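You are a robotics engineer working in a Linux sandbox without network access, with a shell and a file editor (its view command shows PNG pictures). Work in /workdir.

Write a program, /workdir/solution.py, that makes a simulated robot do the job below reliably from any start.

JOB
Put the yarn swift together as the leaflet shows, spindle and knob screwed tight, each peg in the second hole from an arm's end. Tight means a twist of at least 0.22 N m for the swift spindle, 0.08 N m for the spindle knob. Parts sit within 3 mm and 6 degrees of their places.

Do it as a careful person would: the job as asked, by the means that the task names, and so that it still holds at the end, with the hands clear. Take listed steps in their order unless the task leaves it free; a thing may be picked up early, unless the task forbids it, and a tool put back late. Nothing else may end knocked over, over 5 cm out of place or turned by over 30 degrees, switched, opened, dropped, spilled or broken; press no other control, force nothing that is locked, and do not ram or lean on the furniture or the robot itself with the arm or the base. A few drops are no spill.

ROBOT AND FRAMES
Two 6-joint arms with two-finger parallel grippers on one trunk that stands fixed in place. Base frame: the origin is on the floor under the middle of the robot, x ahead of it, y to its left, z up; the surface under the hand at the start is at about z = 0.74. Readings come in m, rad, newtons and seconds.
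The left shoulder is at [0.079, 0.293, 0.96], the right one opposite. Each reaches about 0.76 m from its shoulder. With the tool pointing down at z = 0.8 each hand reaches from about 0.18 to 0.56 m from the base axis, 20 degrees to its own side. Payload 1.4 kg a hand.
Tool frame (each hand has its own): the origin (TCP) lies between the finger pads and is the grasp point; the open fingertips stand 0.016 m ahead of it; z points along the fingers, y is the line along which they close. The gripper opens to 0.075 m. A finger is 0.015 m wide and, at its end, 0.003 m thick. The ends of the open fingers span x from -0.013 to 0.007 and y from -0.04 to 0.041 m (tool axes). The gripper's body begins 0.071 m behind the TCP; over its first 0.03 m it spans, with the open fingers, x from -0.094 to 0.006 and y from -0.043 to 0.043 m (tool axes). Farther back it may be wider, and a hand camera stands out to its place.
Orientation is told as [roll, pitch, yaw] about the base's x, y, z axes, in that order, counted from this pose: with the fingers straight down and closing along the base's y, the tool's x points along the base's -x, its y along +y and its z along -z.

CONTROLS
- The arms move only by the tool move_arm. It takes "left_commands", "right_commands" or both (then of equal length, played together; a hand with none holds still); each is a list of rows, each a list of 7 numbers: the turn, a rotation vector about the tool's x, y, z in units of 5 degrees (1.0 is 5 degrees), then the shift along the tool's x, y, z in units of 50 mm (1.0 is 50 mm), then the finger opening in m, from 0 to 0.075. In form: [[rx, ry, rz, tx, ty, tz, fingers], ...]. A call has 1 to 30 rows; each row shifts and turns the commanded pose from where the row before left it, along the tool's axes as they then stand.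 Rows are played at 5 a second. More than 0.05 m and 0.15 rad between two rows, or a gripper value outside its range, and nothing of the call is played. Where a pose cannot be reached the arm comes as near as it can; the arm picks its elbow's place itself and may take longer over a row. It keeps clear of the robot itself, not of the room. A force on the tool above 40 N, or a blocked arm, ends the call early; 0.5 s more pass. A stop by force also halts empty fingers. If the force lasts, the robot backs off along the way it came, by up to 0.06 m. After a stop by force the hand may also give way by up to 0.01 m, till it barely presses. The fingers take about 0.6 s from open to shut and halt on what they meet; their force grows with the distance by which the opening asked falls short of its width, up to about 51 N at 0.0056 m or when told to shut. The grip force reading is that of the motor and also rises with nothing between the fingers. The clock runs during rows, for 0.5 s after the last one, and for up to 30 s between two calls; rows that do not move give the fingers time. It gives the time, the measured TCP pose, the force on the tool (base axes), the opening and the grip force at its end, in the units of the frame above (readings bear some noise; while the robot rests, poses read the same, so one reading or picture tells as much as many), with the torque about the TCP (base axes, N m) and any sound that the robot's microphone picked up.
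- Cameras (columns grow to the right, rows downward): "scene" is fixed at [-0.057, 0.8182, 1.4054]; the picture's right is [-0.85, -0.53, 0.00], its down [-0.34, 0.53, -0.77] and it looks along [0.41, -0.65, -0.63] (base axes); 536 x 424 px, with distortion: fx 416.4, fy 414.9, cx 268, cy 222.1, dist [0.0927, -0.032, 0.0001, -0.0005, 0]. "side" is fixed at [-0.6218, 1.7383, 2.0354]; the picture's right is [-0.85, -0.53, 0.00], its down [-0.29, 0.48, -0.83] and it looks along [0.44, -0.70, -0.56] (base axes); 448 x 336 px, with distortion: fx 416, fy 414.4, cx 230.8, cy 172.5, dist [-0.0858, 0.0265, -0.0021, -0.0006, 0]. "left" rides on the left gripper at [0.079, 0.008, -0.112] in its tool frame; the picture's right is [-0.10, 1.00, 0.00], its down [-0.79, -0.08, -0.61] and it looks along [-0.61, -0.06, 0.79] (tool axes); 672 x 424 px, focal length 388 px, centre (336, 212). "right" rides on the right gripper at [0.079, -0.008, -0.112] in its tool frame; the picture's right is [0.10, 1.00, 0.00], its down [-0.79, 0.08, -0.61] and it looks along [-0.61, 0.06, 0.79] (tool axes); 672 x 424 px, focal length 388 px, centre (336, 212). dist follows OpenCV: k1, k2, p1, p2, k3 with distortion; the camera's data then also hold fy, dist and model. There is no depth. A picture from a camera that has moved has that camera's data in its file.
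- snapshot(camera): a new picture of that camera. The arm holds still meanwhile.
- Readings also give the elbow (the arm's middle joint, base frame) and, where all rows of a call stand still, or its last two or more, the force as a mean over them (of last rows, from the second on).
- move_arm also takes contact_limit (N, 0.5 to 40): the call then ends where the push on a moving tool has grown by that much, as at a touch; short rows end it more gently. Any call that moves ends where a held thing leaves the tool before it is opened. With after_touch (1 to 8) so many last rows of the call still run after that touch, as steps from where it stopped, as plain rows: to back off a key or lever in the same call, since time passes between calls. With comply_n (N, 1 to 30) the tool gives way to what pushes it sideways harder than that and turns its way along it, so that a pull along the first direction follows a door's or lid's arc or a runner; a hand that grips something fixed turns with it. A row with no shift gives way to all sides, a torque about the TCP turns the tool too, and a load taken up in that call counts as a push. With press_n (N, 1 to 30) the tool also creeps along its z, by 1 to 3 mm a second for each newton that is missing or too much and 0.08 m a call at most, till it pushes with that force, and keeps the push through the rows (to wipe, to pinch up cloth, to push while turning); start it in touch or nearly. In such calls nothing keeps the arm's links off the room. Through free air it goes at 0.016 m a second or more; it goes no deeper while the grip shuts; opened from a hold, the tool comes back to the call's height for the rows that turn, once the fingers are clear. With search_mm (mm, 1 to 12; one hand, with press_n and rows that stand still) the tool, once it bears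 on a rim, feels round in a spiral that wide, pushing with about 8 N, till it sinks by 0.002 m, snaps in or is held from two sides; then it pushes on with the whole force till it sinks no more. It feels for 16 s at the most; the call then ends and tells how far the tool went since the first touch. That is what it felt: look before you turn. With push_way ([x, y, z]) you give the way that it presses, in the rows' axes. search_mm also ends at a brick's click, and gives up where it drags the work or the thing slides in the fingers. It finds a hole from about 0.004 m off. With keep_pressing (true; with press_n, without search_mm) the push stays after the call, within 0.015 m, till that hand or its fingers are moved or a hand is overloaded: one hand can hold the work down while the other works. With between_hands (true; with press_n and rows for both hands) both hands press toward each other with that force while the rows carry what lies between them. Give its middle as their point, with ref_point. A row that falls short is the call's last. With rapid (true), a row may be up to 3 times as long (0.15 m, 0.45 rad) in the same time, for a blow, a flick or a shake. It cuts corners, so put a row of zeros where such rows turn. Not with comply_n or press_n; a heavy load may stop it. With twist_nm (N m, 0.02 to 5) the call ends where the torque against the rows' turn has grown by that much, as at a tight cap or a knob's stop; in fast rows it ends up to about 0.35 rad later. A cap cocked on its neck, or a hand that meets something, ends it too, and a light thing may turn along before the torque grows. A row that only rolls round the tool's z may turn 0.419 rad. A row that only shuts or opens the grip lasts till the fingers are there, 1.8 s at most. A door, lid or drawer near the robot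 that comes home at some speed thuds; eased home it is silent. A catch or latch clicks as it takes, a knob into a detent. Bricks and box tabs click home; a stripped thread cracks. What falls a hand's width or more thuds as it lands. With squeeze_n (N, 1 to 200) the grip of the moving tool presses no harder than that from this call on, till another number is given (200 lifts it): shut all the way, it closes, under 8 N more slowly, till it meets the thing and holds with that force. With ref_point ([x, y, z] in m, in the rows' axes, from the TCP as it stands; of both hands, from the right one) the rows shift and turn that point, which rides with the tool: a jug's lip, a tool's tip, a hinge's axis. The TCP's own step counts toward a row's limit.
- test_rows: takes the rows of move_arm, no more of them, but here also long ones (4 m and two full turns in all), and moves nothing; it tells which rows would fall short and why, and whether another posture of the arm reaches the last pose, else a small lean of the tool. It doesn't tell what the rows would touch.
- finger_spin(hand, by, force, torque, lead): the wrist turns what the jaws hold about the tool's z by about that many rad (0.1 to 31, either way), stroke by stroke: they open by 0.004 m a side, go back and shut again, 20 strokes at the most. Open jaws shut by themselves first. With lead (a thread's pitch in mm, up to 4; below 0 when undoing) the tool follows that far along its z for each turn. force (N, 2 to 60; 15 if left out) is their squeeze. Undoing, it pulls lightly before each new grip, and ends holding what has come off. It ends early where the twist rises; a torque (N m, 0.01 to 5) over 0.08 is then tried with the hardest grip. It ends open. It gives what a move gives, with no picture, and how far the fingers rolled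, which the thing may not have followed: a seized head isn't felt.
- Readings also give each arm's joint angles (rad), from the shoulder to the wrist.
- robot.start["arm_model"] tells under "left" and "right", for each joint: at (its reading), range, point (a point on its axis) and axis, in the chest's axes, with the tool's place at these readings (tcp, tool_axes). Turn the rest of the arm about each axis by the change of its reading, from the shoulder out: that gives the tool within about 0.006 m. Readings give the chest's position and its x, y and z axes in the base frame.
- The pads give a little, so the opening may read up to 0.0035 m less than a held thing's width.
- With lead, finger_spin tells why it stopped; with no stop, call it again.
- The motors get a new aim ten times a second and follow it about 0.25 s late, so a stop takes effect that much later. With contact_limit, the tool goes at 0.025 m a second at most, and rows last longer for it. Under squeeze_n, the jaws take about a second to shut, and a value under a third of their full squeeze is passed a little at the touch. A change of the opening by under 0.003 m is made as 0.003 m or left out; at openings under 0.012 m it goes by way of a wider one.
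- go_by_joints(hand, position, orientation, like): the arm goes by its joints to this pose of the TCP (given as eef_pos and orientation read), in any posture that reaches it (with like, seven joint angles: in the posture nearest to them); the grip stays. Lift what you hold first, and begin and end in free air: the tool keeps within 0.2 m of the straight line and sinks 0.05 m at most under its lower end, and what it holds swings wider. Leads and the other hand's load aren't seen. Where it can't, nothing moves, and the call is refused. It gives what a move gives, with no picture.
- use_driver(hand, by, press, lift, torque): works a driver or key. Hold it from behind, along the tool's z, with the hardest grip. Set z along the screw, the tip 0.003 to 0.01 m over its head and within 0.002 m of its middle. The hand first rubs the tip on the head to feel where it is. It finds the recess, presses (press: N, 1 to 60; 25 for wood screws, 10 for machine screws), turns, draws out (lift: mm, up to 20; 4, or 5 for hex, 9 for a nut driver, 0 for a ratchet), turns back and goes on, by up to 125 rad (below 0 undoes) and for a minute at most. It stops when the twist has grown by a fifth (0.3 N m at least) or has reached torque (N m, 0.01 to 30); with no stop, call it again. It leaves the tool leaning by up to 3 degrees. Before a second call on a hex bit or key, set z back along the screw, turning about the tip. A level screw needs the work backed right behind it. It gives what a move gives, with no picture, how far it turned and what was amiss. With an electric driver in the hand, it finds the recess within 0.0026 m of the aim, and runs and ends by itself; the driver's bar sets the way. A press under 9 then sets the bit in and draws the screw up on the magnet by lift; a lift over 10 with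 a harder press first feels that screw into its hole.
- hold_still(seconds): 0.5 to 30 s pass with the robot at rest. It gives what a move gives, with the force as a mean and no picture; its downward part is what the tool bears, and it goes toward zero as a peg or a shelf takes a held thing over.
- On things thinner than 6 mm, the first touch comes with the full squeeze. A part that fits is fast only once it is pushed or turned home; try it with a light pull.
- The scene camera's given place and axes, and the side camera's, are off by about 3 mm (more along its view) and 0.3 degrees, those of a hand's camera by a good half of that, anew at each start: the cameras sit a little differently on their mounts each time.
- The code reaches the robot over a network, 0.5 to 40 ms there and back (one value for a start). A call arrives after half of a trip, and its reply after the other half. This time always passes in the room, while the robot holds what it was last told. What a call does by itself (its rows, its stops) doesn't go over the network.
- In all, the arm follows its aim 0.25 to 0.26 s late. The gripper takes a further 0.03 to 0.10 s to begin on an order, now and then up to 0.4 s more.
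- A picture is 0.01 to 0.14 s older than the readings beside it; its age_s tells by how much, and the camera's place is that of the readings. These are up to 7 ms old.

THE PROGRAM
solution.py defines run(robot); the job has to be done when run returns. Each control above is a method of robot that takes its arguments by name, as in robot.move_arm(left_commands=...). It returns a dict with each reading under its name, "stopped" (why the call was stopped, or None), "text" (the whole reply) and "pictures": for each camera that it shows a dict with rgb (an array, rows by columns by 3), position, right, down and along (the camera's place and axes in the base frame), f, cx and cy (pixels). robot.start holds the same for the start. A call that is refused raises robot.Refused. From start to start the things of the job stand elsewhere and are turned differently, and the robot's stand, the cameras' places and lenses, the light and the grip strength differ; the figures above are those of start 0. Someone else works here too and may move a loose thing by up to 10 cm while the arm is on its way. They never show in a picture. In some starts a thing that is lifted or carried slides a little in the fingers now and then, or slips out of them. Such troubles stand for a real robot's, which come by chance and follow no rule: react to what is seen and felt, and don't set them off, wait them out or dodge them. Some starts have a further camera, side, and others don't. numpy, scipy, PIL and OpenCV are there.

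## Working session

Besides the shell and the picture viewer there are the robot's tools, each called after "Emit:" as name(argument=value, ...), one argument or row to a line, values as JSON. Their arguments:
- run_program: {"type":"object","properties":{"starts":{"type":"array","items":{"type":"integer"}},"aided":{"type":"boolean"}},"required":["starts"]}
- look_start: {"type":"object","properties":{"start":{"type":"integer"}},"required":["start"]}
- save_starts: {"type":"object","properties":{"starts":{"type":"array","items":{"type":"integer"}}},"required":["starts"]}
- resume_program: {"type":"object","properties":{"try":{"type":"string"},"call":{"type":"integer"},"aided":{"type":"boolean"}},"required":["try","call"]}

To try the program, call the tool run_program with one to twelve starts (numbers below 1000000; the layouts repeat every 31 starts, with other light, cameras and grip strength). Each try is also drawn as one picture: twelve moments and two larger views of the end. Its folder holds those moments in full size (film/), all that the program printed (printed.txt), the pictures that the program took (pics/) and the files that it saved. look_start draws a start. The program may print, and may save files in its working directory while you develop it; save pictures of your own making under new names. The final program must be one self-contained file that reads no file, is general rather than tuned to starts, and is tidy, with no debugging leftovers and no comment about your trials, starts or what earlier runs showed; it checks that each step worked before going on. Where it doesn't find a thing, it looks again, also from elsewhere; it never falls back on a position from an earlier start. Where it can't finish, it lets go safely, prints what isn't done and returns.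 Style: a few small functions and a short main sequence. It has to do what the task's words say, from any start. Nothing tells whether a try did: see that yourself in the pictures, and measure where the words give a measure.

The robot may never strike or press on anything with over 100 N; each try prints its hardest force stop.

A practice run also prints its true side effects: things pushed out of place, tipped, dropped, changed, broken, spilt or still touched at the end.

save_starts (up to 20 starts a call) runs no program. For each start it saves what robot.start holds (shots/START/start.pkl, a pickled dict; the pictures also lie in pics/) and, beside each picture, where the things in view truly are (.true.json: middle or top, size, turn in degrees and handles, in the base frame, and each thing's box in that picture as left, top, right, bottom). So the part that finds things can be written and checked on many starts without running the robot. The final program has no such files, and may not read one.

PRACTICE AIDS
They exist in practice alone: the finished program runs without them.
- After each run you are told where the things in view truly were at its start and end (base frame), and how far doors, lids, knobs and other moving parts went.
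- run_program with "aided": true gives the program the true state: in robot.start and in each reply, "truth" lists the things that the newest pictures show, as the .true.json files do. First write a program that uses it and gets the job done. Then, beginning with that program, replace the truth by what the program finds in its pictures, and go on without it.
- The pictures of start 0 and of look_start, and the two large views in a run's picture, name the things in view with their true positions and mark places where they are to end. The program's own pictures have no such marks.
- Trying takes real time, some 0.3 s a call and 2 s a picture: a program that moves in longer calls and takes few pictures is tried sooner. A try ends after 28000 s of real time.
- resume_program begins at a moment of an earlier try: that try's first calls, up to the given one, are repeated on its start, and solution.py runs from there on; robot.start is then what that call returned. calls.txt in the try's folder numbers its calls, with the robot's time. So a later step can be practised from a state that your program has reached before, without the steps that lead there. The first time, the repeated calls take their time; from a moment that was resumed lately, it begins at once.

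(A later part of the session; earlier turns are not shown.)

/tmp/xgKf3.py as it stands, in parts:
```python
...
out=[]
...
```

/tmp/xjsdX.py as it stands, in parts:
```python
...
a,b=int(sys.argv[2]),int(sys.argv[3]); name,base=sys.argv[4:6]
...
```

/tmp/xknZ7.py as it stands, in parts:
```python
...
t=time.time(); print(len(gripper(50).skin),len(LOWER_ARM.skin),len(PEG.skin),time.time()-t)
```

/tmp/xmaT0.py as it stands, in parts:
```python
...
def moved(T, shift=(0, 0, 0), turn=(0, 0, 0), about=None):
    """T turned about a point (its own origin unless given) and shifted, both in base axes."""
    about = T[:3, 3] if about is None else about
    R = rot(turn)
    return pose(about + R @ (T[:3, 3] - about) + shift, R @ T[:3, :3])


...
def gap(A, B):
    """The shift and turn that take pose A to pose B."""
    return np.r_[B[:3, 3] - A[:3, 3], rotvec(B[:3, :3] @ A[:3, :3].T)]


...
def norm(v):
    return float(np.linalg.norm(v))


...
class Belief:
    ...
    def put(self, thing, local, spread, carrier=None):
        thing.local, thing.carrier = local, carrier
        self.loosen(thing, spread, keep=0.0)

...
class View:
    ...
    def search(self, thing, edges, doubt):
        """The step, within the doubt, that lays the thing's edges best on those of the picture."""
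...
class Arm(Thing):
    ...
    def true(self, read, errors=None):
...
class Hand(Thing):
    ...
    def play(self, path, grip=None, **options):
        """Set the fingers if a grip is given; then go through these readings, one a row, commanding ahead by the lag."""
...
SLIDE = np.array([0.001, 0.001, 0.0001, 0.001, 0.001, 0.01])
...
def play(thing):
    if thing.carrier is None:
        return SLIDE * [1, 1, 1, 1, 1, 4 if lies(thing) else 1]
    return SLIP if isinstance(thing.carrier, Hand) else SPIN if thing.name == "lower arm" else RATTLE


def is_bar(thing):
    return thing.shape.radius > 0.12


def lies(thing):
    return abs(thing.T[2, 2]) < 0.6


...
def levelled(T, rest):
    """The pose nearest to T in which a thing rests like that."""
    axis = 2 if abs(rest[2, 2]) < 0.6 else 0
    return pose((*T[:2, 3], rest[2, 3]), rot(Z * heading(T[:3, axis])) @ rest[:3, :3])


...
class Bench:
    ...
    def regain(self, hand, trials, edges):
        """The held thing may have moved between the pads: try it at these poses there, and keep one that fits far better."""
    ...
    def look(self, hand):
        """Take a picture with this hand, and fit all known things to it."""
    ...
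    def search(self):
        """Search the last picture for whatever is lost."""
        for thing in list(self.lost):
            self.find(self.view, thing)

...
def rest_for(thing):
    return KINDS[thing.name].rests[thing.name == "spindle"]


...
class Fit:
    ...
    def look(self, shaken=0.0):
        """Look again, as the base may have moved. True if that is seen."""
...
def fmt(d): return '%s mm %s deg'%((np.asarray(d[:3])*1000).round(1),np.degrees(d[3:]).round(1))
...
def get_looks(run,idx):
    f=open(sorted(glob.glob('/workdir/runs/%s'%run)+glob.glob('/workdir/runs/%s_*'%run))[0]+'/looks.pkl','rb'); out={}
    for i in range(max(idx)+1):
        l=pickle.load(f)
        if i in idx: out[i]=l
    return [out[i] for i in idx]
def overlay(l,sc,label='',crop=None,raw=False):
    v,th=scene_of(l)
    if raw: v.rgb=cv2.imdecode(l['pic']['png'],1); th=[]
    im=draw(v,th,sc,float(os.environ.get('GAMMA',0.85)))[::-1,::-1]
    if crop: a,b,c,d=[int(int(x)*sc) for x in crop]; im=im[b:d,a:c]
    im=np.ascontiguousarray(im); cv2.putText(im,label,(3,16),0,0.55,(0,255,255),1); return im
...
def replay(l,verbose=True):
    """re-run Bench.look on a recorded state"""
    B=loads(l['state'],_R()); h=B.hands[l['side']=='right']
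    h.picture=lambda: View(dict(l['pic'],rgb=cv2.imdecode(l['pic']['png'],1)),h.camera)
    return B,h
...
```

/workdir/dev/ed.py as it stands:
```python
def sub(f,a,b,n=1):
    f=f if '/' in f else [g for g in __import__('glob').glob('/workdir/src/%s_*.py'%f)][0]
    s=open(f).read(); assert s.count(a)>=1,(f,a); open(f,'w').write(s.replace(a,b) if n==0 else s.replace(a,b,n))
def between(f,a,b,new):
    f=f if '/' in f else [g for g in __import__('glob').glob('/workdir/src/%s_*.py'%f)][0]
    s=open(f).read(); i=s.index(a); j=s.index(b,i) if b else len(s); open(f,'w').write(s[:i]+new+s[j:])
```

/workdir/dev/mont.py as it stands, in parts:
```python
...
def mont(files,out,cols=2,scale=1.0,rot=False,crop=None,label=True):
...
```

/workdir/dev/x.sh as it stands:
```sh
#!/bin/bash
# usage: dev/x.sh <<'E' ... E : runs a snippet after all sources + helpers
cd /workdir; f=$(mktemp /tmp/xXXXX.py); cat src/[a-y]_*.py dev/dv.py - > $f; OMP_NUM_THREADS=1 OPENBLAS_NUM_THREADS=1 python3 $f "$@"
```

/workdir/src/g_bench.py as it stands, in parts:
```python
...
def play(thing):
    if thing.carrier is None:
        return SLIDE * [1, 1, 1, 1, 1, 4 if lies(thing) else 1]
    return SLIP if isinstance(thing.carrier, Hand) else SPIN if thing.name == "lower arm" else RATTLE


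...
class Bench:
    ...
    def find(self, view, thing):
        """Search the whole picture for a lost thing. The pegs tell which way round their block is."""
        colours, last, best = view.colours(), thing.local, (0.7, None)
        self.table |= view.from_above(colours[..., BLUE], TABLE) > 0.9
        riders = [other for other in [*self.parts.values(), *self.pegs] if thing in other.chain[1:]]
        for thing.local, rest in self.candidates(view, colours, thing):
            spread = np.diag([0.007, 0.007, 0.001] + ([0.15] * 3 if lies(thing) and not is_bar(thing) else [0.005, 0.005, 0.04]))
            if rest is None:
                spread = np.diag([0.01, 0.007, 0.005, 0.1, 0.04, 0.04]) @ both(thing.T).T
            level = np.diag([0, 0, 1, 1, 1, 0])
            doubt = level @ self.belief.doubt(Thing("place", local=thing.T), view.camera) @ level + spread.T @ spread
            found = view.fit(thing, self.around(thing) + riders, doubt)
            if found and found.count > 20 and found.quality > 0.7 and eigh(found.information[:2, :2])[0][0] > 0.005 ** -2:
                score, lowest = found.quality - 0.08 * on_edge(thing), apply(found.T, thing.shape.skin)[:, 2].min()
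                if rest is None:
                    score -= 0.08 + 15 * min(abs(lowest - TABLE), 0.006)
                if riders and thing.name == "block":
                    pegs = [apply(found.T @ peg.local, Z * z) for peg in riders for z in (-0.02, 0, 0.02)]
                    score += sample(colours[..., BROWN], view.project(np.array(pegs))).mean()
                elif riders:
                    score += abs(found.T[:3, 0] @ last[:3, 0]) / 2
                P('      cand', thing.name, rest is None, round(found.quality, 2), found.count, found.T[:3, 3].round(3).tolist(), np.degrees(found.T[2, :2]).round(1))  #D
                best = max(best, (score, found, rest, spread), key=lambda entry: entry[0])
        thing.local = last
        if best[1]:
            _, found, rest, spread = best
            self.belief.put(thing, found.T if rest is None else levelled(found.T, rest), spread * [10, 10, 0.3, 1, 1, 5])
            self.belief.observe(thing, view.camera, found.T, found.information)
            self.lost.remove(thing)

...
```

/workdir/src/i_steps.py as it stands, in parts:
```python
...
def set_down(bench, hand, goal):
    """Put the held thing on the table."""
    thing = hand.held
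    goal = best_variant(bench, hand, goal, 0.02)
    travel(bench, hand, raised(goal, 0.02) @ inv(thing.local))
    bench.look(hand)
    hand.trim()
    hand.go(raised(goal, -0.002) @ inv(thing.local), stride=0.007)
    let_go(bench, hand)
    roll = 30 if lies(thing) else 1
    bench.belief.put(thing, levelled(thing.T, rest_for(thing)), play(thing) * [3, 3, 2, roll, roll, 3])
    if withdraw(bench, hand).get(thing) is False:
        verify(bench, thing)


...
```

View /workdir/m.png

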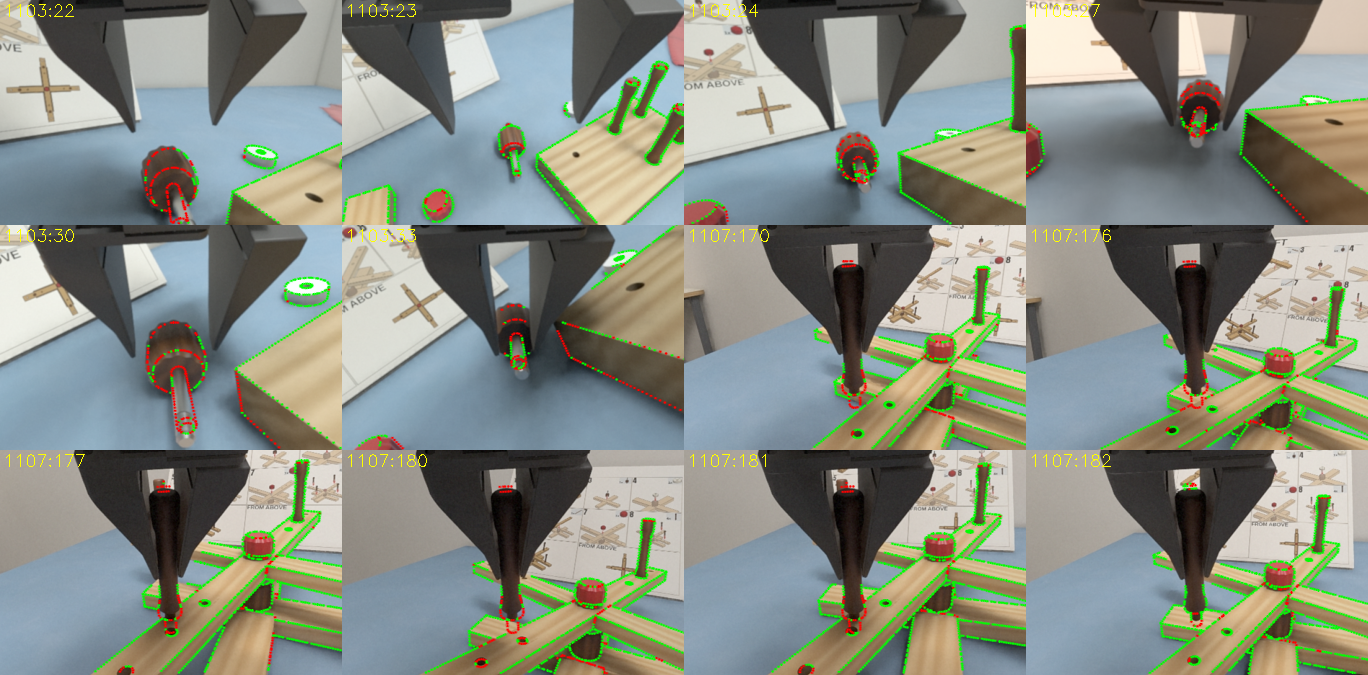

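```bash
cd /workdir; awk '/checkpoint step12/,/>> peck/' runs/049_start1107/log.txt | cut -c1-170; dev/x.sh <<'E'
P=print
ii=[1,2,3,4,7,10,18,22,23,24,27,28,30]
for i,l in zip(ii,get_looks('049_start1103',ii)):
    T=[T for n,T in l['things'] if n=='spindle']; t=[t for t in l['truth'] if 'spindle' in t['name'] and 'knob' not in t['name']]
    print(i,T and ((T[0][:3,3]*1000).round(),T[0][:3,2].round(2),T[0][:3,0].round(2)),t and (t[0]['centre'],t[0]['yaw'],t[0]['tilt']))
ims=[]
for run,ii,box in (('049_start1103',[3,23,30],(230,210,450,424)),('049_start1107',[153,154,155],(226,100,446,314+100))):
  for i,l in zip(ii,get_looks(run,ii)): ims.append(cv2.resize(overlay(l,2,str(i),box),(440,440)))
mont(ims,'m.png',3)
E
sed -n '/^SPINDLE/,/^KNOB/p' src/b_shapes.py; grep -n "^STAND" -A3 src/b_shapes.py; sed -n '/^def gripper/,/^def /p' src/b_shapes.py
```

```text
== checkpoint step12 call 503 t 632
>> peg 1.7 0
PLAN peg 1.7 left [5.5  0.6  0.   0.01 0.  ]
   #504 636.8s l 19r  [0.509, -0.0511, 0.8797] F [2.5, -1.3, 0.0] M [0.01, 0.04, -0.03] g 0.0317 0 
 look 148 left peg(-1,-1,-0|0.1) block
   #506 637.9s l 2r  [0.5141, -0.0558, 0.847] F [-3.2, 2.5, 0.1] M [-0.03, -0.07, -0.04] g 0.0317 0 
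   #507 638.7s l 1r  [0.5184, -0.0625, 0.8536] F [-1.9, 1.8, -0.2] M [0.0, -0.02, -0.01] g 0.0317 0 
   #508 639.4s l 1r  [0.5161, -0.0605, 0.8496] F [1.6, -0.6, 0.1] M [0.01, 0.02, -0.02] g 0.0317 0 
   #509 640.3s l 2r  [0.5168, -0.0617, 0.839] F [1.9, -1.3, 1.8] M [-0.01, 0.05, -0.05] g 0.0317 0 
 look 149 left peg(-1,-1,-0|0.1) block
   #511 641.3s l 1r  [0.5149, -0.0593, 0.8229] F [2.6, -2.0, -0.3] M [0.04, 0.04, -0.02] g 0.0317 0 
   #512 642.1s l 1r  [0.5142, -0.0587, 0.8223] F [-0.4, -0.2, 0.4] M [0.01, 0.01, 0.05] g 0.0317 0 
   #513 643.3s l 1r  [0.5141, -0.0596, 0.8224] F [1.0, 0.4, 1.0] M [0.03, 0.03, 0.01] g 0.0125 59 
   #514 644.7s l 4r  [0.5123, -0.0581, 0.8457] F [1.0, 0.5, -0.8] M [-0.02, -0.02, -0.01] g 0.0125 59 
 look 150 left block peg
>> fit peg left 0.56 [ 0.37 -0.31  2.55  0.65  2.11  1.15]
   #516 650.3s l 22r  [0.2678, 0.2691, 0.904] F [-0.7, 0.8, 0.2] M [0.02, 0.08, -0.01] g 0.0120 59 
 look 151 left Uarm(2,3,2|2.6) Larm(-0,0,-1|0.8) Ufoot(-0,0,-1|0.8) Lfoot(1,-1,0|0.5) spindle peg(-0,1,-0|0.6) peg! knob ring. peg. peg!
>> regain peg 0.32 None
   #518 653.0s l 2r  [0.2657, 0.2739, 0.8894] F [0.4, -0.3, 1.4] M [0.0, 0.04, -0.01] g 0.0120 59 
 look 152 left Uarm Larm Ufoot Lfoot spindle peg peg. knob ring. peg! peg!
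>> regain peg 0.26 None
   #520 657.0s l 9r  [0.2651, 0.273, 0.8747] F [0.5, 0.6, 1.0] M [0.0, 0.01, -0.04] g 0.0120 59 
>> peck peg [0. 0.] [-0.6  0.6 -8.1] [-0.   0.2 -0.2]
1 (array([485., -29., 757.]), array([-0.89,  0.47, -0.01]), array([ 0.01, -0.  , -1.  ])) ([0.485, -0.032, 0.757], 153.0, 90)
2 (array([485., -29., 757.]), array([-0.89,  0.46, -0.  ]), array([ 0.,  0., -1.])) ([0.485, -0.032, 0.757], 153.0, 90)
3 [] ([0.485, -0.032, 0.757], 153.0, 90)
4 (array([487., -29., 757.]), array([-0.87,  0.47,  0.16]), array([-0.14,  0.08, -0.99])) ([0.485, -0.032, 0.757], 153.0, 90)
7 (array([488., -29., 757.]), array([-0.87,  0.47,  0.16]), array([-0.14,  0.08, -0.99])) ([0.485, -0.032, 0.757], 153.0, 90)
10 (array([488., -30., 757.]), array([-0.8 ,  0.57,  0.17]), array([-0.13,  0.11, -0.99])) ([0.485, -0.032, 0.757], 153.0, 90)
18 (array([488., -30., 757.]), array([-0.8 ,  0.57,  0.16]), array([-0.13,  0.09, -0.99])) ([0.485, -0.032, 0.757], 153.0, 90)
22 (array([488., -30., 757.]), array([-0.8 ,  0.59,  0.15]), array([-0.14,  0.06, -0.99])) ([0.485, -0.032, 0.757], 153.0, 90)
23 (array([488., -29., 757.]), array([-0.87,  0.47,  0.15]), array([-0.15,  0.03, -0.99])) ([0.485, -0.032, 0.757], 153.0, 90)
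24 (array([488., -29., 757.]), array([-0.87,  0.47,  0.15]), array([-0.15,  0.03, -0.99])) ([0.485, -0.032, 0.757], 153.0, 90)
27 (array([488., -30., 757.]), array([-0.87,  0.47,  0.14]), array([-0.13,  0.05, -0.99])) ([0.485, -0.032, 0.757], 153.0, 90)
28 (array([487., -30., 757.]), array([-0.89,  0.43,  0.14]), array([-0.13,  0.06, -0.99])) ([0.485, -0.032, 0.757], 153.0, 90)
30 (array([488., -30., 757.]), array([-0.89,  0.43,  0.14]), array([-0.12,  0.06, -0.99])) ([0.485, -0.032, 0.757], 153.0, 90)
SPINDLE = Shape().lathe([(0.003, -0.045), (0.0039, -0.044), (0.0039, -0.025), (0.017, -0.025), (0.017, 0.0012),
                         (0.0143, 0.0067), (0.0039, 0.0067), (0.0039, 0.0436), (0.0027, 0.045)], 0.0012)
PEG = Shape().lathe([(0.003, -0.049), (0.00375, -0.048), (0.00375, -0.035), (0.0078, -0.035), (0.0078, -0.0313),
                     (0.006, -0.023), (0.006, 0.025), (0.0078, 0.033), (0.0078, 0.0475), (0.006, 0.049)])
BLOCK = Shape().prism([(-0.095, -0.014), (0.095, -0.014), (0.095, 0.015), (-0.095, 0.015)], 0.055)
BLOCK.box((-0.095, -0.055, -0.015), (0.095, 0.055, 0.015))
STAND = Shape(0.004).box((-0.09, -0.432, 0.8), (0.164, 0.432, 0.85)).box((-0.09, -0.04, 0.8), (-0.01, 0.04, 1.5))
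STAND.box((0.01, 0.25, 0.8), (0.11, 0.35, 1.0)).box((0.01, -0.35, 0.8), (0.11, -0.25, 1.0))
LEAFLET = Shape(0.008)
for share in np.linspace(0, 0.9, 10):
    LEAFLET.hull([(x, y, z) for y in (-0.212, 0.212) for k in (share, share + 0.1)
                  for x, z in ((0.1365 * k, 0.265 * k), (0.1365 * k + 0.01, 0))])
PAGE = np.array([(0.045, -0.21, 0.087), (0, -0.21, 0), (0, 0.21, 0), (0.045, 0.21, 0.087)])
for a, b, out in zip(PAGE, PAGE[1:], (-Y, unit([-0.1365, 0, -0.265]), Y)):
    front = unit([-0.265, 0, 0.1365])
    LEAFLET.edge(a, b, unit(front + out / 20), unit(out / 20 - front), SMOOTH, roughness=0.002)

FINGER = [(x, y, 0.0165) for x in (-0.004, 0.007) for y in (0, 0.002)] + [(0.008, 0.007, -0.015), (-0.022, 0.006, -0.015),
                                                                          (-0.022, 0, -0.015), (0.008, 0, -0.015)]
KNUCKLE = FINGER[4:] + [(x, y, z) for x in (-0.055, 0.009) for y in (0, 0.023) for z in (-0.055, -0.072)]


@functools.cache
def gripper(millimetres):
    """A hand at this opening, in its tool frame: body, motor, wrist, camera and fingers."""
    shape = Shape(0.002).box((-0.11, -0.043, -0.101), (0.008, 0.043, -0.064))
    shape.box((-0.08, -0.035, -0.27), (-0.008, 0.035, -0.1)).box((-0.01, -0.015, -0.17), (0.066, 0.015, -0.125))
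    shape.box((0.064, -0.024, -0.142), (0.107, 0.024, -0.113))
    for side in (-1, 1):
        for piece in (FINGER, KNUCKLE):
            shape.hull((np.array(piece) + Y * millimetres / 2000) * [1, side, 1])
    return shape


FINGER_OUTLINE = [  # mm, in the left hand's tool frame, fully open
    (8.9, -38.3, 9.0, 8.8, -42.8, -15.2), (9.0, -44.0, -19.0, 8.6, -59.6, -54.9), (8.6, -60.1, -57.4, 8.8, -60.0, -62.4),
    (-43.2, -36.3, -44.0, -6.0, -36.0, 9.0), (-2.1, -37.0, 13.6, 4.5, -37.1, 14.0), (7.5, -36.9, 12.0, 7.5, -38.4, 12.3),
    (8.7, 43.6, -14.1, 8.8, 39.6, 8.0), (8.7, 57.3, -47.8, 8.9, 44.8, -18.5), (8.9, 59.1, -71.2, 8.7, 59.2, -56.0),
    (-8.1, 37.6, 13.7, -39.2, 38.5, -28.8), (1.8, 38.5, 18.3, -4.9, 38.3, 17.5), (7.7, 39.4, 12.0, 7.7, 38.0, 12.2),
    (8.5, 25.0, -65.5, 8.8, 7.3, -65.6)]


def finger_outline(sign):
    """The open fingers as the hand's own camera sees them; the right hand is the left one's mirror image."""
    shape, mirror = Shape(radius=1.0), np.array([1, sign, 1])
    for a, b in np.reshape(FINGER_OUTLINE, (-1, 2, 3)) / 1000:
        sight = unit(np.array([0.079, 0.008, -0.112]) - a)
        out = unit(np.cross(b - a, sight))
        shape.edge(a * mirror, b * mirror, unit(out + sight) * mirror, unit(out - sight) * mirror, SMOOTH)
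    return shape
124:STAND = Shape(0.004).box((-0.09, -0.432, 0.8), (0.164, 0.432, 0.85)).box((-0.09, -0.04, 0.8), (-0.01, 0.04, 1.5))
125:STAND.box((0.01, 0.25, 0.8), (0.11, 0.35, 1.0)).box((0.01, -0.35, 0.8), (0.11, -0.25, 1.0))
126-LEAFLET = Shape(0.008)
127-for share in np.linspace(0, 0.9, 10):
128-    LEAFLET.hull([(x, y, z) for y in (-0.212, 0.212) for k in (share, share + 0.1)
def gripper(millimetres):
    """A hand at this opening, in its tool frame: body, motor, wrist, camera and fingers."""
    shape = Shape(0.002).box((-0.11, -0.043, -0.101), (0.008, 0.043, -0.064))
    shape.box((-0.08, -0.035, -0.27), (-0.008, 0.035, -0.1)).box((-0.01, -0.015, -0.17), (0.066, 0.015, -0.125))
    shape.box((0.064, -0.024, -0.142), (0.107, 0.024, -0.113))
    for side in (-1, 1):
        for piece in (FINGER, KNUCKLE):
            shape.hull((np.array(piece) + Y * millimetres / 2000) * [1, side, 1])
    return shape


FINGER_OUTLINE = [  # mm, in the left hand's tool frame, fully open
    (8.9, -38.3, 9.0, 8.8, -42.8, -15.2), (9.0, -44.0, -19.0, 8.6, -59.6, -54.9), (8.6, -60.1, -57.4, 8.8, -60.0, -62.4),
    (-43.2, -36.3, -44.0, -6.0, -36.0, 9.0), (-2.1, -37.0, 13.6, 4.5, -37.1, 14.0), (7.5, -36.9, 12.0, 7.5, -38.4, 12.3),
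    (8.7, 43.6, -14.1, 8.8, 39.6, 8.0), (8.7, 57.3, -47.8, 8.9, 44.8, -18.5), (8.9, 59.1, -71.2, 8.7, 59.2, -56.0),
    (-8.1, 37.6, 13.7, -39.2, 38.5, -28.8), (1.8, 38.5, 18.3, -4.9, 38.3, 17.5), (7.7, 39.4, 12.0, 7.7, 38.0, 12.2),
    (8.5, 25.0, -65.5, 8.8, 7.3, -65.6)]


def finger_outline(sign):
```

View /workdir/m.png

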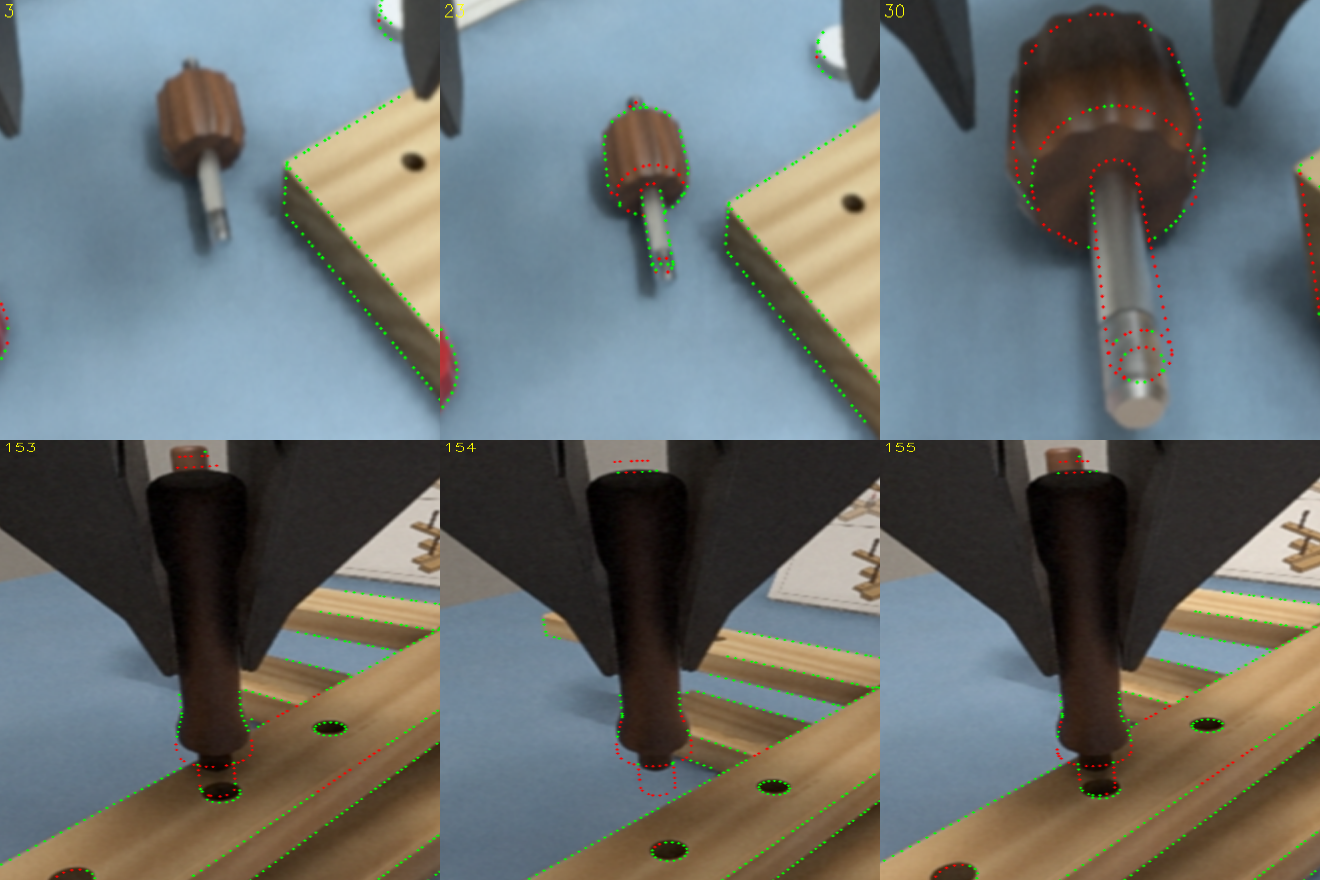

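```bash
cd /workdir; python3 - <<'E'
import glob,re
for f in sorted(glob.glob('runs/049_start*/log.txt')):
    cur=None; out=[]
    for l in open(f):
        if l.startswith('>> fit peg'): cur=[]
        elif cur is not None:
            w=l.replace('[',' ').replace(']',' ').split()
            if l.startswith('>>   then'): cur.append('p%.0f/%.1f'%(float(w[4]),float(w[5])))
            elif l.startswith('>> home'): cur.append('H%.0f/%.1f'%(float(w[4]),float(w[5]))+('!' if abs(float(w[2]))+abs(float(w[3]))>7 else ''))
            elif l.startswith('>> regain'): cur.append('r')
            elif ' left off' in l or l.startswith('TROUB'):
                s=' '.join(cur); out.append(re.sub(r'(p-?[012]/(0\.[6-9]|[12]\.\d) ?)','.',s)); cur=None
    print(f[14:18],' | '.join(out))
E
grep -h "turn block" runs/049_start*/log.txt | sed 's/np.int64//g' | sort | uniq -c | sort -rn | head -12 | tr '\n' ';'; grep -l "robot's body" runs/*/log.txt; python3 - <<'E'
import glob,json,collections
c=collections.Counter()
for f in glob.glob('/workdir/shots/*/pics/*scene*.true.json'):
    j=json.load(open(f)); j=j if isinstance(j,list) else j.get('things',j.get('truth'))
    for t in j:
        if t['name']=='swift spindle': c[t.get('tilt')]+=1
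print(c)
E
```

```text
1100 p-3/0.8 H-15/0.0 | p-11/0.0 H-13/-0.0 | ..p-10/0.2 H-10/0.1 H-13/0.0 | .p-9/0.2 H-14/0.0
1101 p-6/0.2 H-11/0.0 H-13/0.1 | p-10/-0.0 H-12/0.0 | p-11/0.0 H-12/0.0 | p-7/0.4 H-13/-0.0
1102 p-5/0.5 H-6/0.5 H-12/0.1 | p-9/0.1 H-12/-0.0 | ....p-8/0.1 H-10/0.1 H-12/-0.0 | .p-8/0.2 H-14/-0.0
1103 
1104 p-10/0.2 H-17/0.0 | p-11/-0.0 H-13/-0.0 | p-12/0.0 H-13/0.0 | p-5/0.9 H-9/0.0 H-13/0.0
1105 p-7/0.3 H-13/-0.0 | ....p-13/0.0 H-13/0.0 | p-12/0.0 H-13/0.0 | p-8/0.2 H-12/-0.0
1106 ...p-11/0.0 H-14/0.1 | p-4/0.3 H-12/-0.0 | p-12/0.0 H-12/0.0 | p-13/-0.0 H-13/0.0
1107 ....p-8/0.1 H-12/-0.0 | p-6/0.3 H-13/0.0 | ...p-9/0.2 H-14/0.0 | r r .r .r .r .r .r .r .H-0/0.6 H1/0.6! r .r .r .H-1/0.6 H0/0.6! r .H-1/0.6 H0/0.6! r .
1108 p-12/0.0 H-12/-0.0 | p-9/0.2 H-11/0.2 H-12/0.0 | p-6/0.5 H-14/0.0 | p-10/0.0 H-12/0.0
1109 p-8/0.1 H-12/0.0 | p-12/0.0 H-12/0.0 | p-11/0.1 H-13/0.0 | .p-10/0.1 H-13/-0.0
1110 p-8/0.0 H-12/-0.0 | p-10/0.0 H-13/-0.0 | p-12/0.0 H-12/0.0 | p-6/0.4 H-12/0.0
1111 p-7/0.1 H-10/0.0 H-13/0.0 | p-11/0.0 H-14/0.0 | .p-5/0.3 H-8/0.0 H-12/-0.0 | ...p-14/0.0 H-14/0.0
      9 >> turn block [4, (0)];      8 >> turn block [3, (0)];      3 >> turn block [(2), (0)];      2 >> turn block [1, (0)];      2 >> turn block [0, (0)];      1 >> turn block [2, (0)];      1 >> turn block [0, 0];      1 >> turn block [(3), (0)];      1 >> turn block [(1), (0)];runs/013_start18/log.txt
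runs/015_start2/log.txt
runs/017_start3/log.txt
runs/017_start7/log.txt
runs/023_start0/log.txt
runs/023_start14/log.txt
runs/026_start25/log.txt
runs/028_start25/log.txt
runs/029_start25/log.txt
runs/029_start56/log.txt
runs/030_start56/log.txt
runs/031_start25/log.txt
runs/031_start56/log.txt
runs/035_start363/log.txt
runs/035_start371/log.txt
runs/049_start1107/log.txt
Counter({90: 39, 0: 7, 107: 2, 108: 2, 2: 1})
```

```bash
cd /workdir; PYTHONPATH=dev python3 - <<'E'
from ed import *
sub('g','''        return SLIDE * [1, 1, 1, 1, 1, 4 if lies(thing) else 1]''','''        return SLIDE * ([1, 1, 1, 20, 20, 4] if lies(thing) else 1)''')
sub('g','''([0.15] * 3 if lies(thing) and not is_bar(thing) else''','''([0.04, 0.04, 0.15] if lies(thing) and not is_bar(thing) else''')
sub('i','''    roll = 30 if lies(thing) else 1
    bench.belief.put(thing, levelled(thing.T, rest_for(thing)), play(thing) * [3, 3, 2, roll, roll, 3])''','''    bench.belief.put(thing, levelled(thing.T, rest_for(thing)), play(thing) * [3, 3, 2, 1.5, 1.5, 3])''')
E
dev/x.sh <<'E'
P=lambda *a: print('    ',*a) if 'regain' in str(a[0]) else None
ii=[3,22,24,27,30,33,35]
for i,l in zip(ii,get_looks('049_start1103',ii)):
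    B,h=replay(l); s=B.look(h); t=B.parts['spindle']
    if i==3: B.search()
    print(i,s.get(t),(t.p*1000).round(),t.T[:3,2].round(2))
ii=[151,152,154,156,158,170,180]
for i,l in zip(ii,get_looks('049_start1107',ii)):
    B,h=replay(l); s=B.look(h); t=h.held; L=t.local
    piv=[moved(t.local, turn=Y * turn, about=0.005 * Z) for turn in np.linspace(-0.45, 0.45, 19)]
    B.regain(h,piv,20); tp=[u for u in l['truth'] if u['name']=='yarn peg' and norm(np.array(u['centre'])-t.p)<.03][0]
    print(i,s.get(t),fmt(gap(L,t.local)),'tilt est',np.degrees(np.arccos(t.T[2,2])).round(),'true',tp['tilt'],(t.p-tp['centre'])*1000)
E
```

```text
3 None [486. -28. 757.] [-0.89  0.46  0.  ]
22 True [487. -29. 757.] [-0.89  0.46  0.02]
24 True [487. -29. 757.] [-0.89  0.45  0.01]
27 True [487. -29. 757.] [-0.89  0.45  0.01]
30 True [486. -29. 757.] [-0.89  0.45  0.02]
33 False [488. -30. 757.] [-0.88  0.45  0.14]
35 True [486. -29. 757.] [-0.89  0.45  0.02]
     >> regain peg 0.32 (np.float64(0.62), 60, [-0.0, -0.001, -0.002, 0.211, -0.197, -0.006])
151 False [0. 0. 0.] mm [0. 0. 0.] deg tilt est 2.0 true 14 [-3.38 -1.54  1.4 ]
     >> regain peg 0.26 (np.float64(0.79), 61, [-0.0, -0.001, -0.001, 0.209, -0.184, 0.001])
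152 False [ 1.4 -0.4  0.7] mm [  0. -16.  -0.] deg tilt est 16.0 true 16 [-3.51 -2.52 -0.76]
     >> regain peg 0.27 (np.float64(0.66), 58, [0.0, -0.0, -0.001, 0.191, -0.169, -0.001])
154 False [ 0.8 -0.3  0.6] mm [  0.  -14.6  -0. ] deg tilt est 15.0 true 17 [-2.9  -1.5  -0.85]
     >> regain peg 0.28 (np.float64(0.82), 58, [0.0, -0.0, -0.001, 0.186, -0.169, -0.002])
156 False [ 0.6 -0.4  0.5] mm [  0.  -14.4  -0. ] deg tilt est 15.0 true 17 [-1.34 -1.32 -0.59]
     >> regain peg 0.27 (np.float64(0.77), 60, [0.0, -0.0, -0.001, 0.174, -0.16, -0.002])
158 False [ 0.2 -0.3  0.7] mm [  0.  -13.5  -0. ] deg tilt est 14.0 true 17 [-1.14 -0.34 -0.98]
     >> regain peg 0.32 (np.float64(0.8), 57, [0.0, -0.0, -0.0, 0.149, -0.196, -0.003])
170 False [ 0.1 -0.4  0. ] mm [  0.  -14.1  -0. ] deg tilt est 15.0 true 17 [-1.53 -1.37 -2.54]
     >> regain peg 0.44 (np.float64(0.74), 56, [0.001, -0.0, 0.0, 0.106, -0.201, 0.02])
180 False [0. 0. 0.] mm [0. 0. 0.] deg tilt est 8.0 true 23 [-1.04 -0.7  -1.08]
```

```bash
cd /workdir && ls src bak dev && wc -l src/* && cat src/f_hand.py
```

```text
bak:
dev_041.py
i_steps_hook.py
solution_033.py
solution_041final.py
solution_046.py
src_024
src_025
src_026
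src_033
src_034
src_035
src_041
src_042
src_046
src_049
src_0740
src_0830
src_0950
src_1100
src_1150
src_1215
src_1520

dev:
__pycache__
base0.py
bias.py
blind.py
build.sh
dettest.py
drops.py
dv.py
ed.py
fake.py
fakes.sh
final.sh
fits.py
hooks.py
kin.py
laps.py
lay.py
layouts.pkl
lg.sh
lk.sh
mont.py
multi.sh
part.py
pc.py
pegs.py
pegs2.py
pk.py
plantest.py
pm.py
pp.py
replay.py
res.sh
resid.py
show.sh
sm.sh
st.py
t_det.py
t_det2.py
t_pick.py
tops.py
tr.sh
x.sh

src:
a_geom.py
b_shapes.py
c_belief.py
d_kin.py
e_vision.py
f_hand.py
g_bench.py
h_plan.py
i_steps.py
j_fit.py
k_main.py
    95 src/a_geom.py
   167 src/b_shapes.py
   107 src/c_belief.py
    62 src/d_kin.py
   222 src/e_vision.py
   161 src/f_hand.py
   290 src/g_bench.py
   269 src/h_plan.py
   451 src/i_steps.py
   480 src/j_fit.py
    84 src/k_main.py
  2388 total

# ---------------------------------------------------------------- hands

OPEN = 0.075
BUMP = 11.0  # N, more than the joints' friction shows in free air
ARM_ERRORS = [0.03] * 5 + [0.07] + [0.03] * 4 + [0.006] * 3 + [0.012] * 2 + [0.005] * 3
WOBBLE = np.array([0.0006] * 3 + [0.0026] * 3)
MOST_LAG = np.array([0.01] * 3 + [0.04] * 3)


class Arm(Thing):
    """The tool's pose by its reading, with the joints' offsets and sag and the errors of the base and the tool."""

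    def __init__(self, sign):
        super().__init__("arm", local=np.zeros(len(ARM_ERRORS)))
        self.sign, self.read, self.cache = sign, None, None

    def true(self, read, errors=None):
        e = self.local if errors is None else errors
        q = inverse(self.sign, read)
        T, joints = forward(self.sign, q)
        out = np.array([np.cos(q[0]), -self.sign * np.sin(q[0]), 0])
        load = np.r_[(joints[:3] - T[:3, 3]) @ out, (joints[3] - T[:3, 3]) @ np.cross(Z, out)]
        T = forward(self.sign, q + e[:6] + np.r_[0, e[6:10] * load, 0])[0] @ inv(T) @ read @ pose(e[15:])
        return moved(T, e[10:13], np.r_[e[13:15], 0], shoulder(self.sign))

    def note(self, read):
        self.read, self.cache = read, {}

    @property
    def T(self):
        if "T" not in self.cache:
            self.cache["T"] = self.true(self.read)
        return self.cache["T"]

    def nudge(self, step):
        self.local = self.local + step
        self.cache.pop("T", None)

    def own_slope(self):
        if "slope" not in self.cache:
            steps = self.local + 1e-5 * np.eye(len(self.local))
            self.cache["slope"] = np.column_stack([gap(self.T, self.true(self.read, e)) / 1e-5 for e in steps])
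        return self.cache["slope"]


def line(A, B, stride, turn=0.14):
    """The poses of the rows that lead straight from A to B."""
    d = gap(A, B)
    count = int(np.ceil(max(norm(d[:3]) / stride, norm(d[3:]) / min(turn, 9 * stride), 1e-3)))
    return [between(A, B, (i + 1) / count) for i in range(count)]


class Trouble(Exception):
    """A step did not go as planned."""


class Hand(Thing):
    """A gripper with its camera. It is told true poses, and works out the readings that go with them."""

    def __init__(self, robot, side, belief):
        self.robot, self.belief, self.sign = robot, belief, 1 if side == "left" else -1
        self.arm = belief.enter(Arm(self.sign), ARM_ERRORS)
        super().__init__(side, carrier=self.arm)
        belief.enter(self, WOBBLE)
        self.grip, self.held, self.width, self.aligned, self.mishaps = OPEN, None, 0, False, []
        self.note(robot.start)
        self.command, self.lag = self.arm.read, np.zeros(6)
        mount = inv(self.arm.read) @ stated_pose(robot.start["pictures"][side])
        self.camera = belief.enter(Thing("camera", local=mount, carrier=self), [0.002] * 3 + [0.003] * 3)

    def note(self, reply):
        R = Rotation.from_euler("xyz", reply[self.name + "_orientation"]).as_matrix() @ DOWN
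        read = pose(reply[self.name + "_eef_pos"], R)
        if self.arm.read is not None:
            keep = np.exp(-norm(gap(self.arm.read, read) * [8, 8, 8, 2, 2, 2]) - 0.02)
            self.local = between(np.eye(4), self.local, keep)
            self.belief.loosen(self, WOBBLE * np.sqrt(1 - keep ** 2), keep)
            self.belief.loosen(self.arm, np.multiply(ARM_ERRORS, 0.02 * np.sqrt(1 - keep)))
        self.arm.note(read)
        self.reply, self.force = reply, np.array(reply[self.name + "_contact_force"])
        self.opening = reply[self.name + "_opening"]
        self.shape = gripper(round(self.opening * 500) * 2)

    def picture(self):
        return View(self.robot.snapshot(camera=self.name)["pictures"][self.name], self.camera)

    def reading(self, T):
        """The reading at which the tool truly is at T."""
        read = T
        for _ in range(4):
            d = gap(self.arm.true(read) @ self.local, T)
            read = moved(read, d[:3], d[3:])
        return read

    def pushing(self, T, force, point):
        """The command under which the tool, held at T, pushes with that force at that point."""
        return sprung(self.sign, self.reading(T), np.r_[force, np.cross(point - T[:3, 3], force)])

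    def joints(self, poses):
        """The joint readings, roughly, for true poses of the tool."""
        return inverse(self.sign, poses) - self.arm.local[:6]

    def play(self, path, grip=None, **options):
        """Set the fingers if a grip is given; then go through these readings, one a row, commanding ahead by the lag."""
        aims = [self.command]
        if grip is not None:
            self.grip, aims = grip, aims * 2
        for T in path:
            wanted = moved(T, self.lag[:3], self.lag[3:])
            aim = clamped(self.sign, wanted)
            if norm(gap(aim, wanted)[:3]) > 0.02:
                raise Trouble(f"the {self.name} arm does not reach that far")
            aims += line(aims[-1], aim, 0.049, 0.44 if "rapid" in options else 0.14)
        for first in range(0, len(aims) - 1, 30):
            part = aims[first:first + 31]
            steps = [inv(A) @ B for A, B in zip(part, part[1:])]
            rows = [[*map(float, np.r_[np.degrees(rotvec(d)) / 5, d[:3, 3] / 0.05]), self.grip] for d in steps]
            self.note(self.robot.move_arm(**{self.name + "_commands": rows}, **options))
            self.command = part[-1]
            stopped = self.reply["stopped"]
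            if stopped or "out of reach" in self.reply["text"] or norm(gap(self.command, self.arm.read)[:3]) > 0.06:
                self.rest()
                raise Trouble(f"the {self.name} arm was stopped: {stopped or 'it fell short'}")
            if self.slipped:
                raise Trouble(f"the {self.held.name} has slipped")

    @property
    def slipped(self):
        return self.held and abs(self.opening - self.width) > 0.003

    def rest(self):
        """Take the load off the arm: its command becomes the pose that it has."""
        here = {"position": "_eef_pos", "orientation": "_orientation", "like": "_joint angles"}
        self.command, self.lag = self.arm.read, np.zeros(6)
        self.note(self.robot.go_by_joints(hand=self.name, **{key: self.reply[self.name + v] for key, v in here.items()}))

    def trim(self):
        """Make up, from now on, for what friction and load keep the tool behind its command in free air."""
        self.lag = np.clip(gap(self.arm.read, self.command), -MOST_LAG, MOST_LAG)

    def go(self, *poses, stride=0.02):
        path = [self.arm.read]
        for T in poses:
            path += line(path[-1], self.reading(T), stride)
        self.play(path[1:])

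    def settle(self, T, within, tries=3):
        """Go to T in free air, and correct till it is that near."""
        for _ in range(tries):
            d = gap(self.T, T)
            if max(norm(d[:2]), abs(d[2]) / 2, norm(d[3:]) / 12) < within:
                break
            if norm(self.force) > BUMP:
                raise Trouble(f"the {self.name} hand has met something")
            self.trim()
            self.go(T)

    def fingers(self, opening):
        self.grip = float(np.clip(opening, 0, OPEN))
        self.play([self.arm.read])
```

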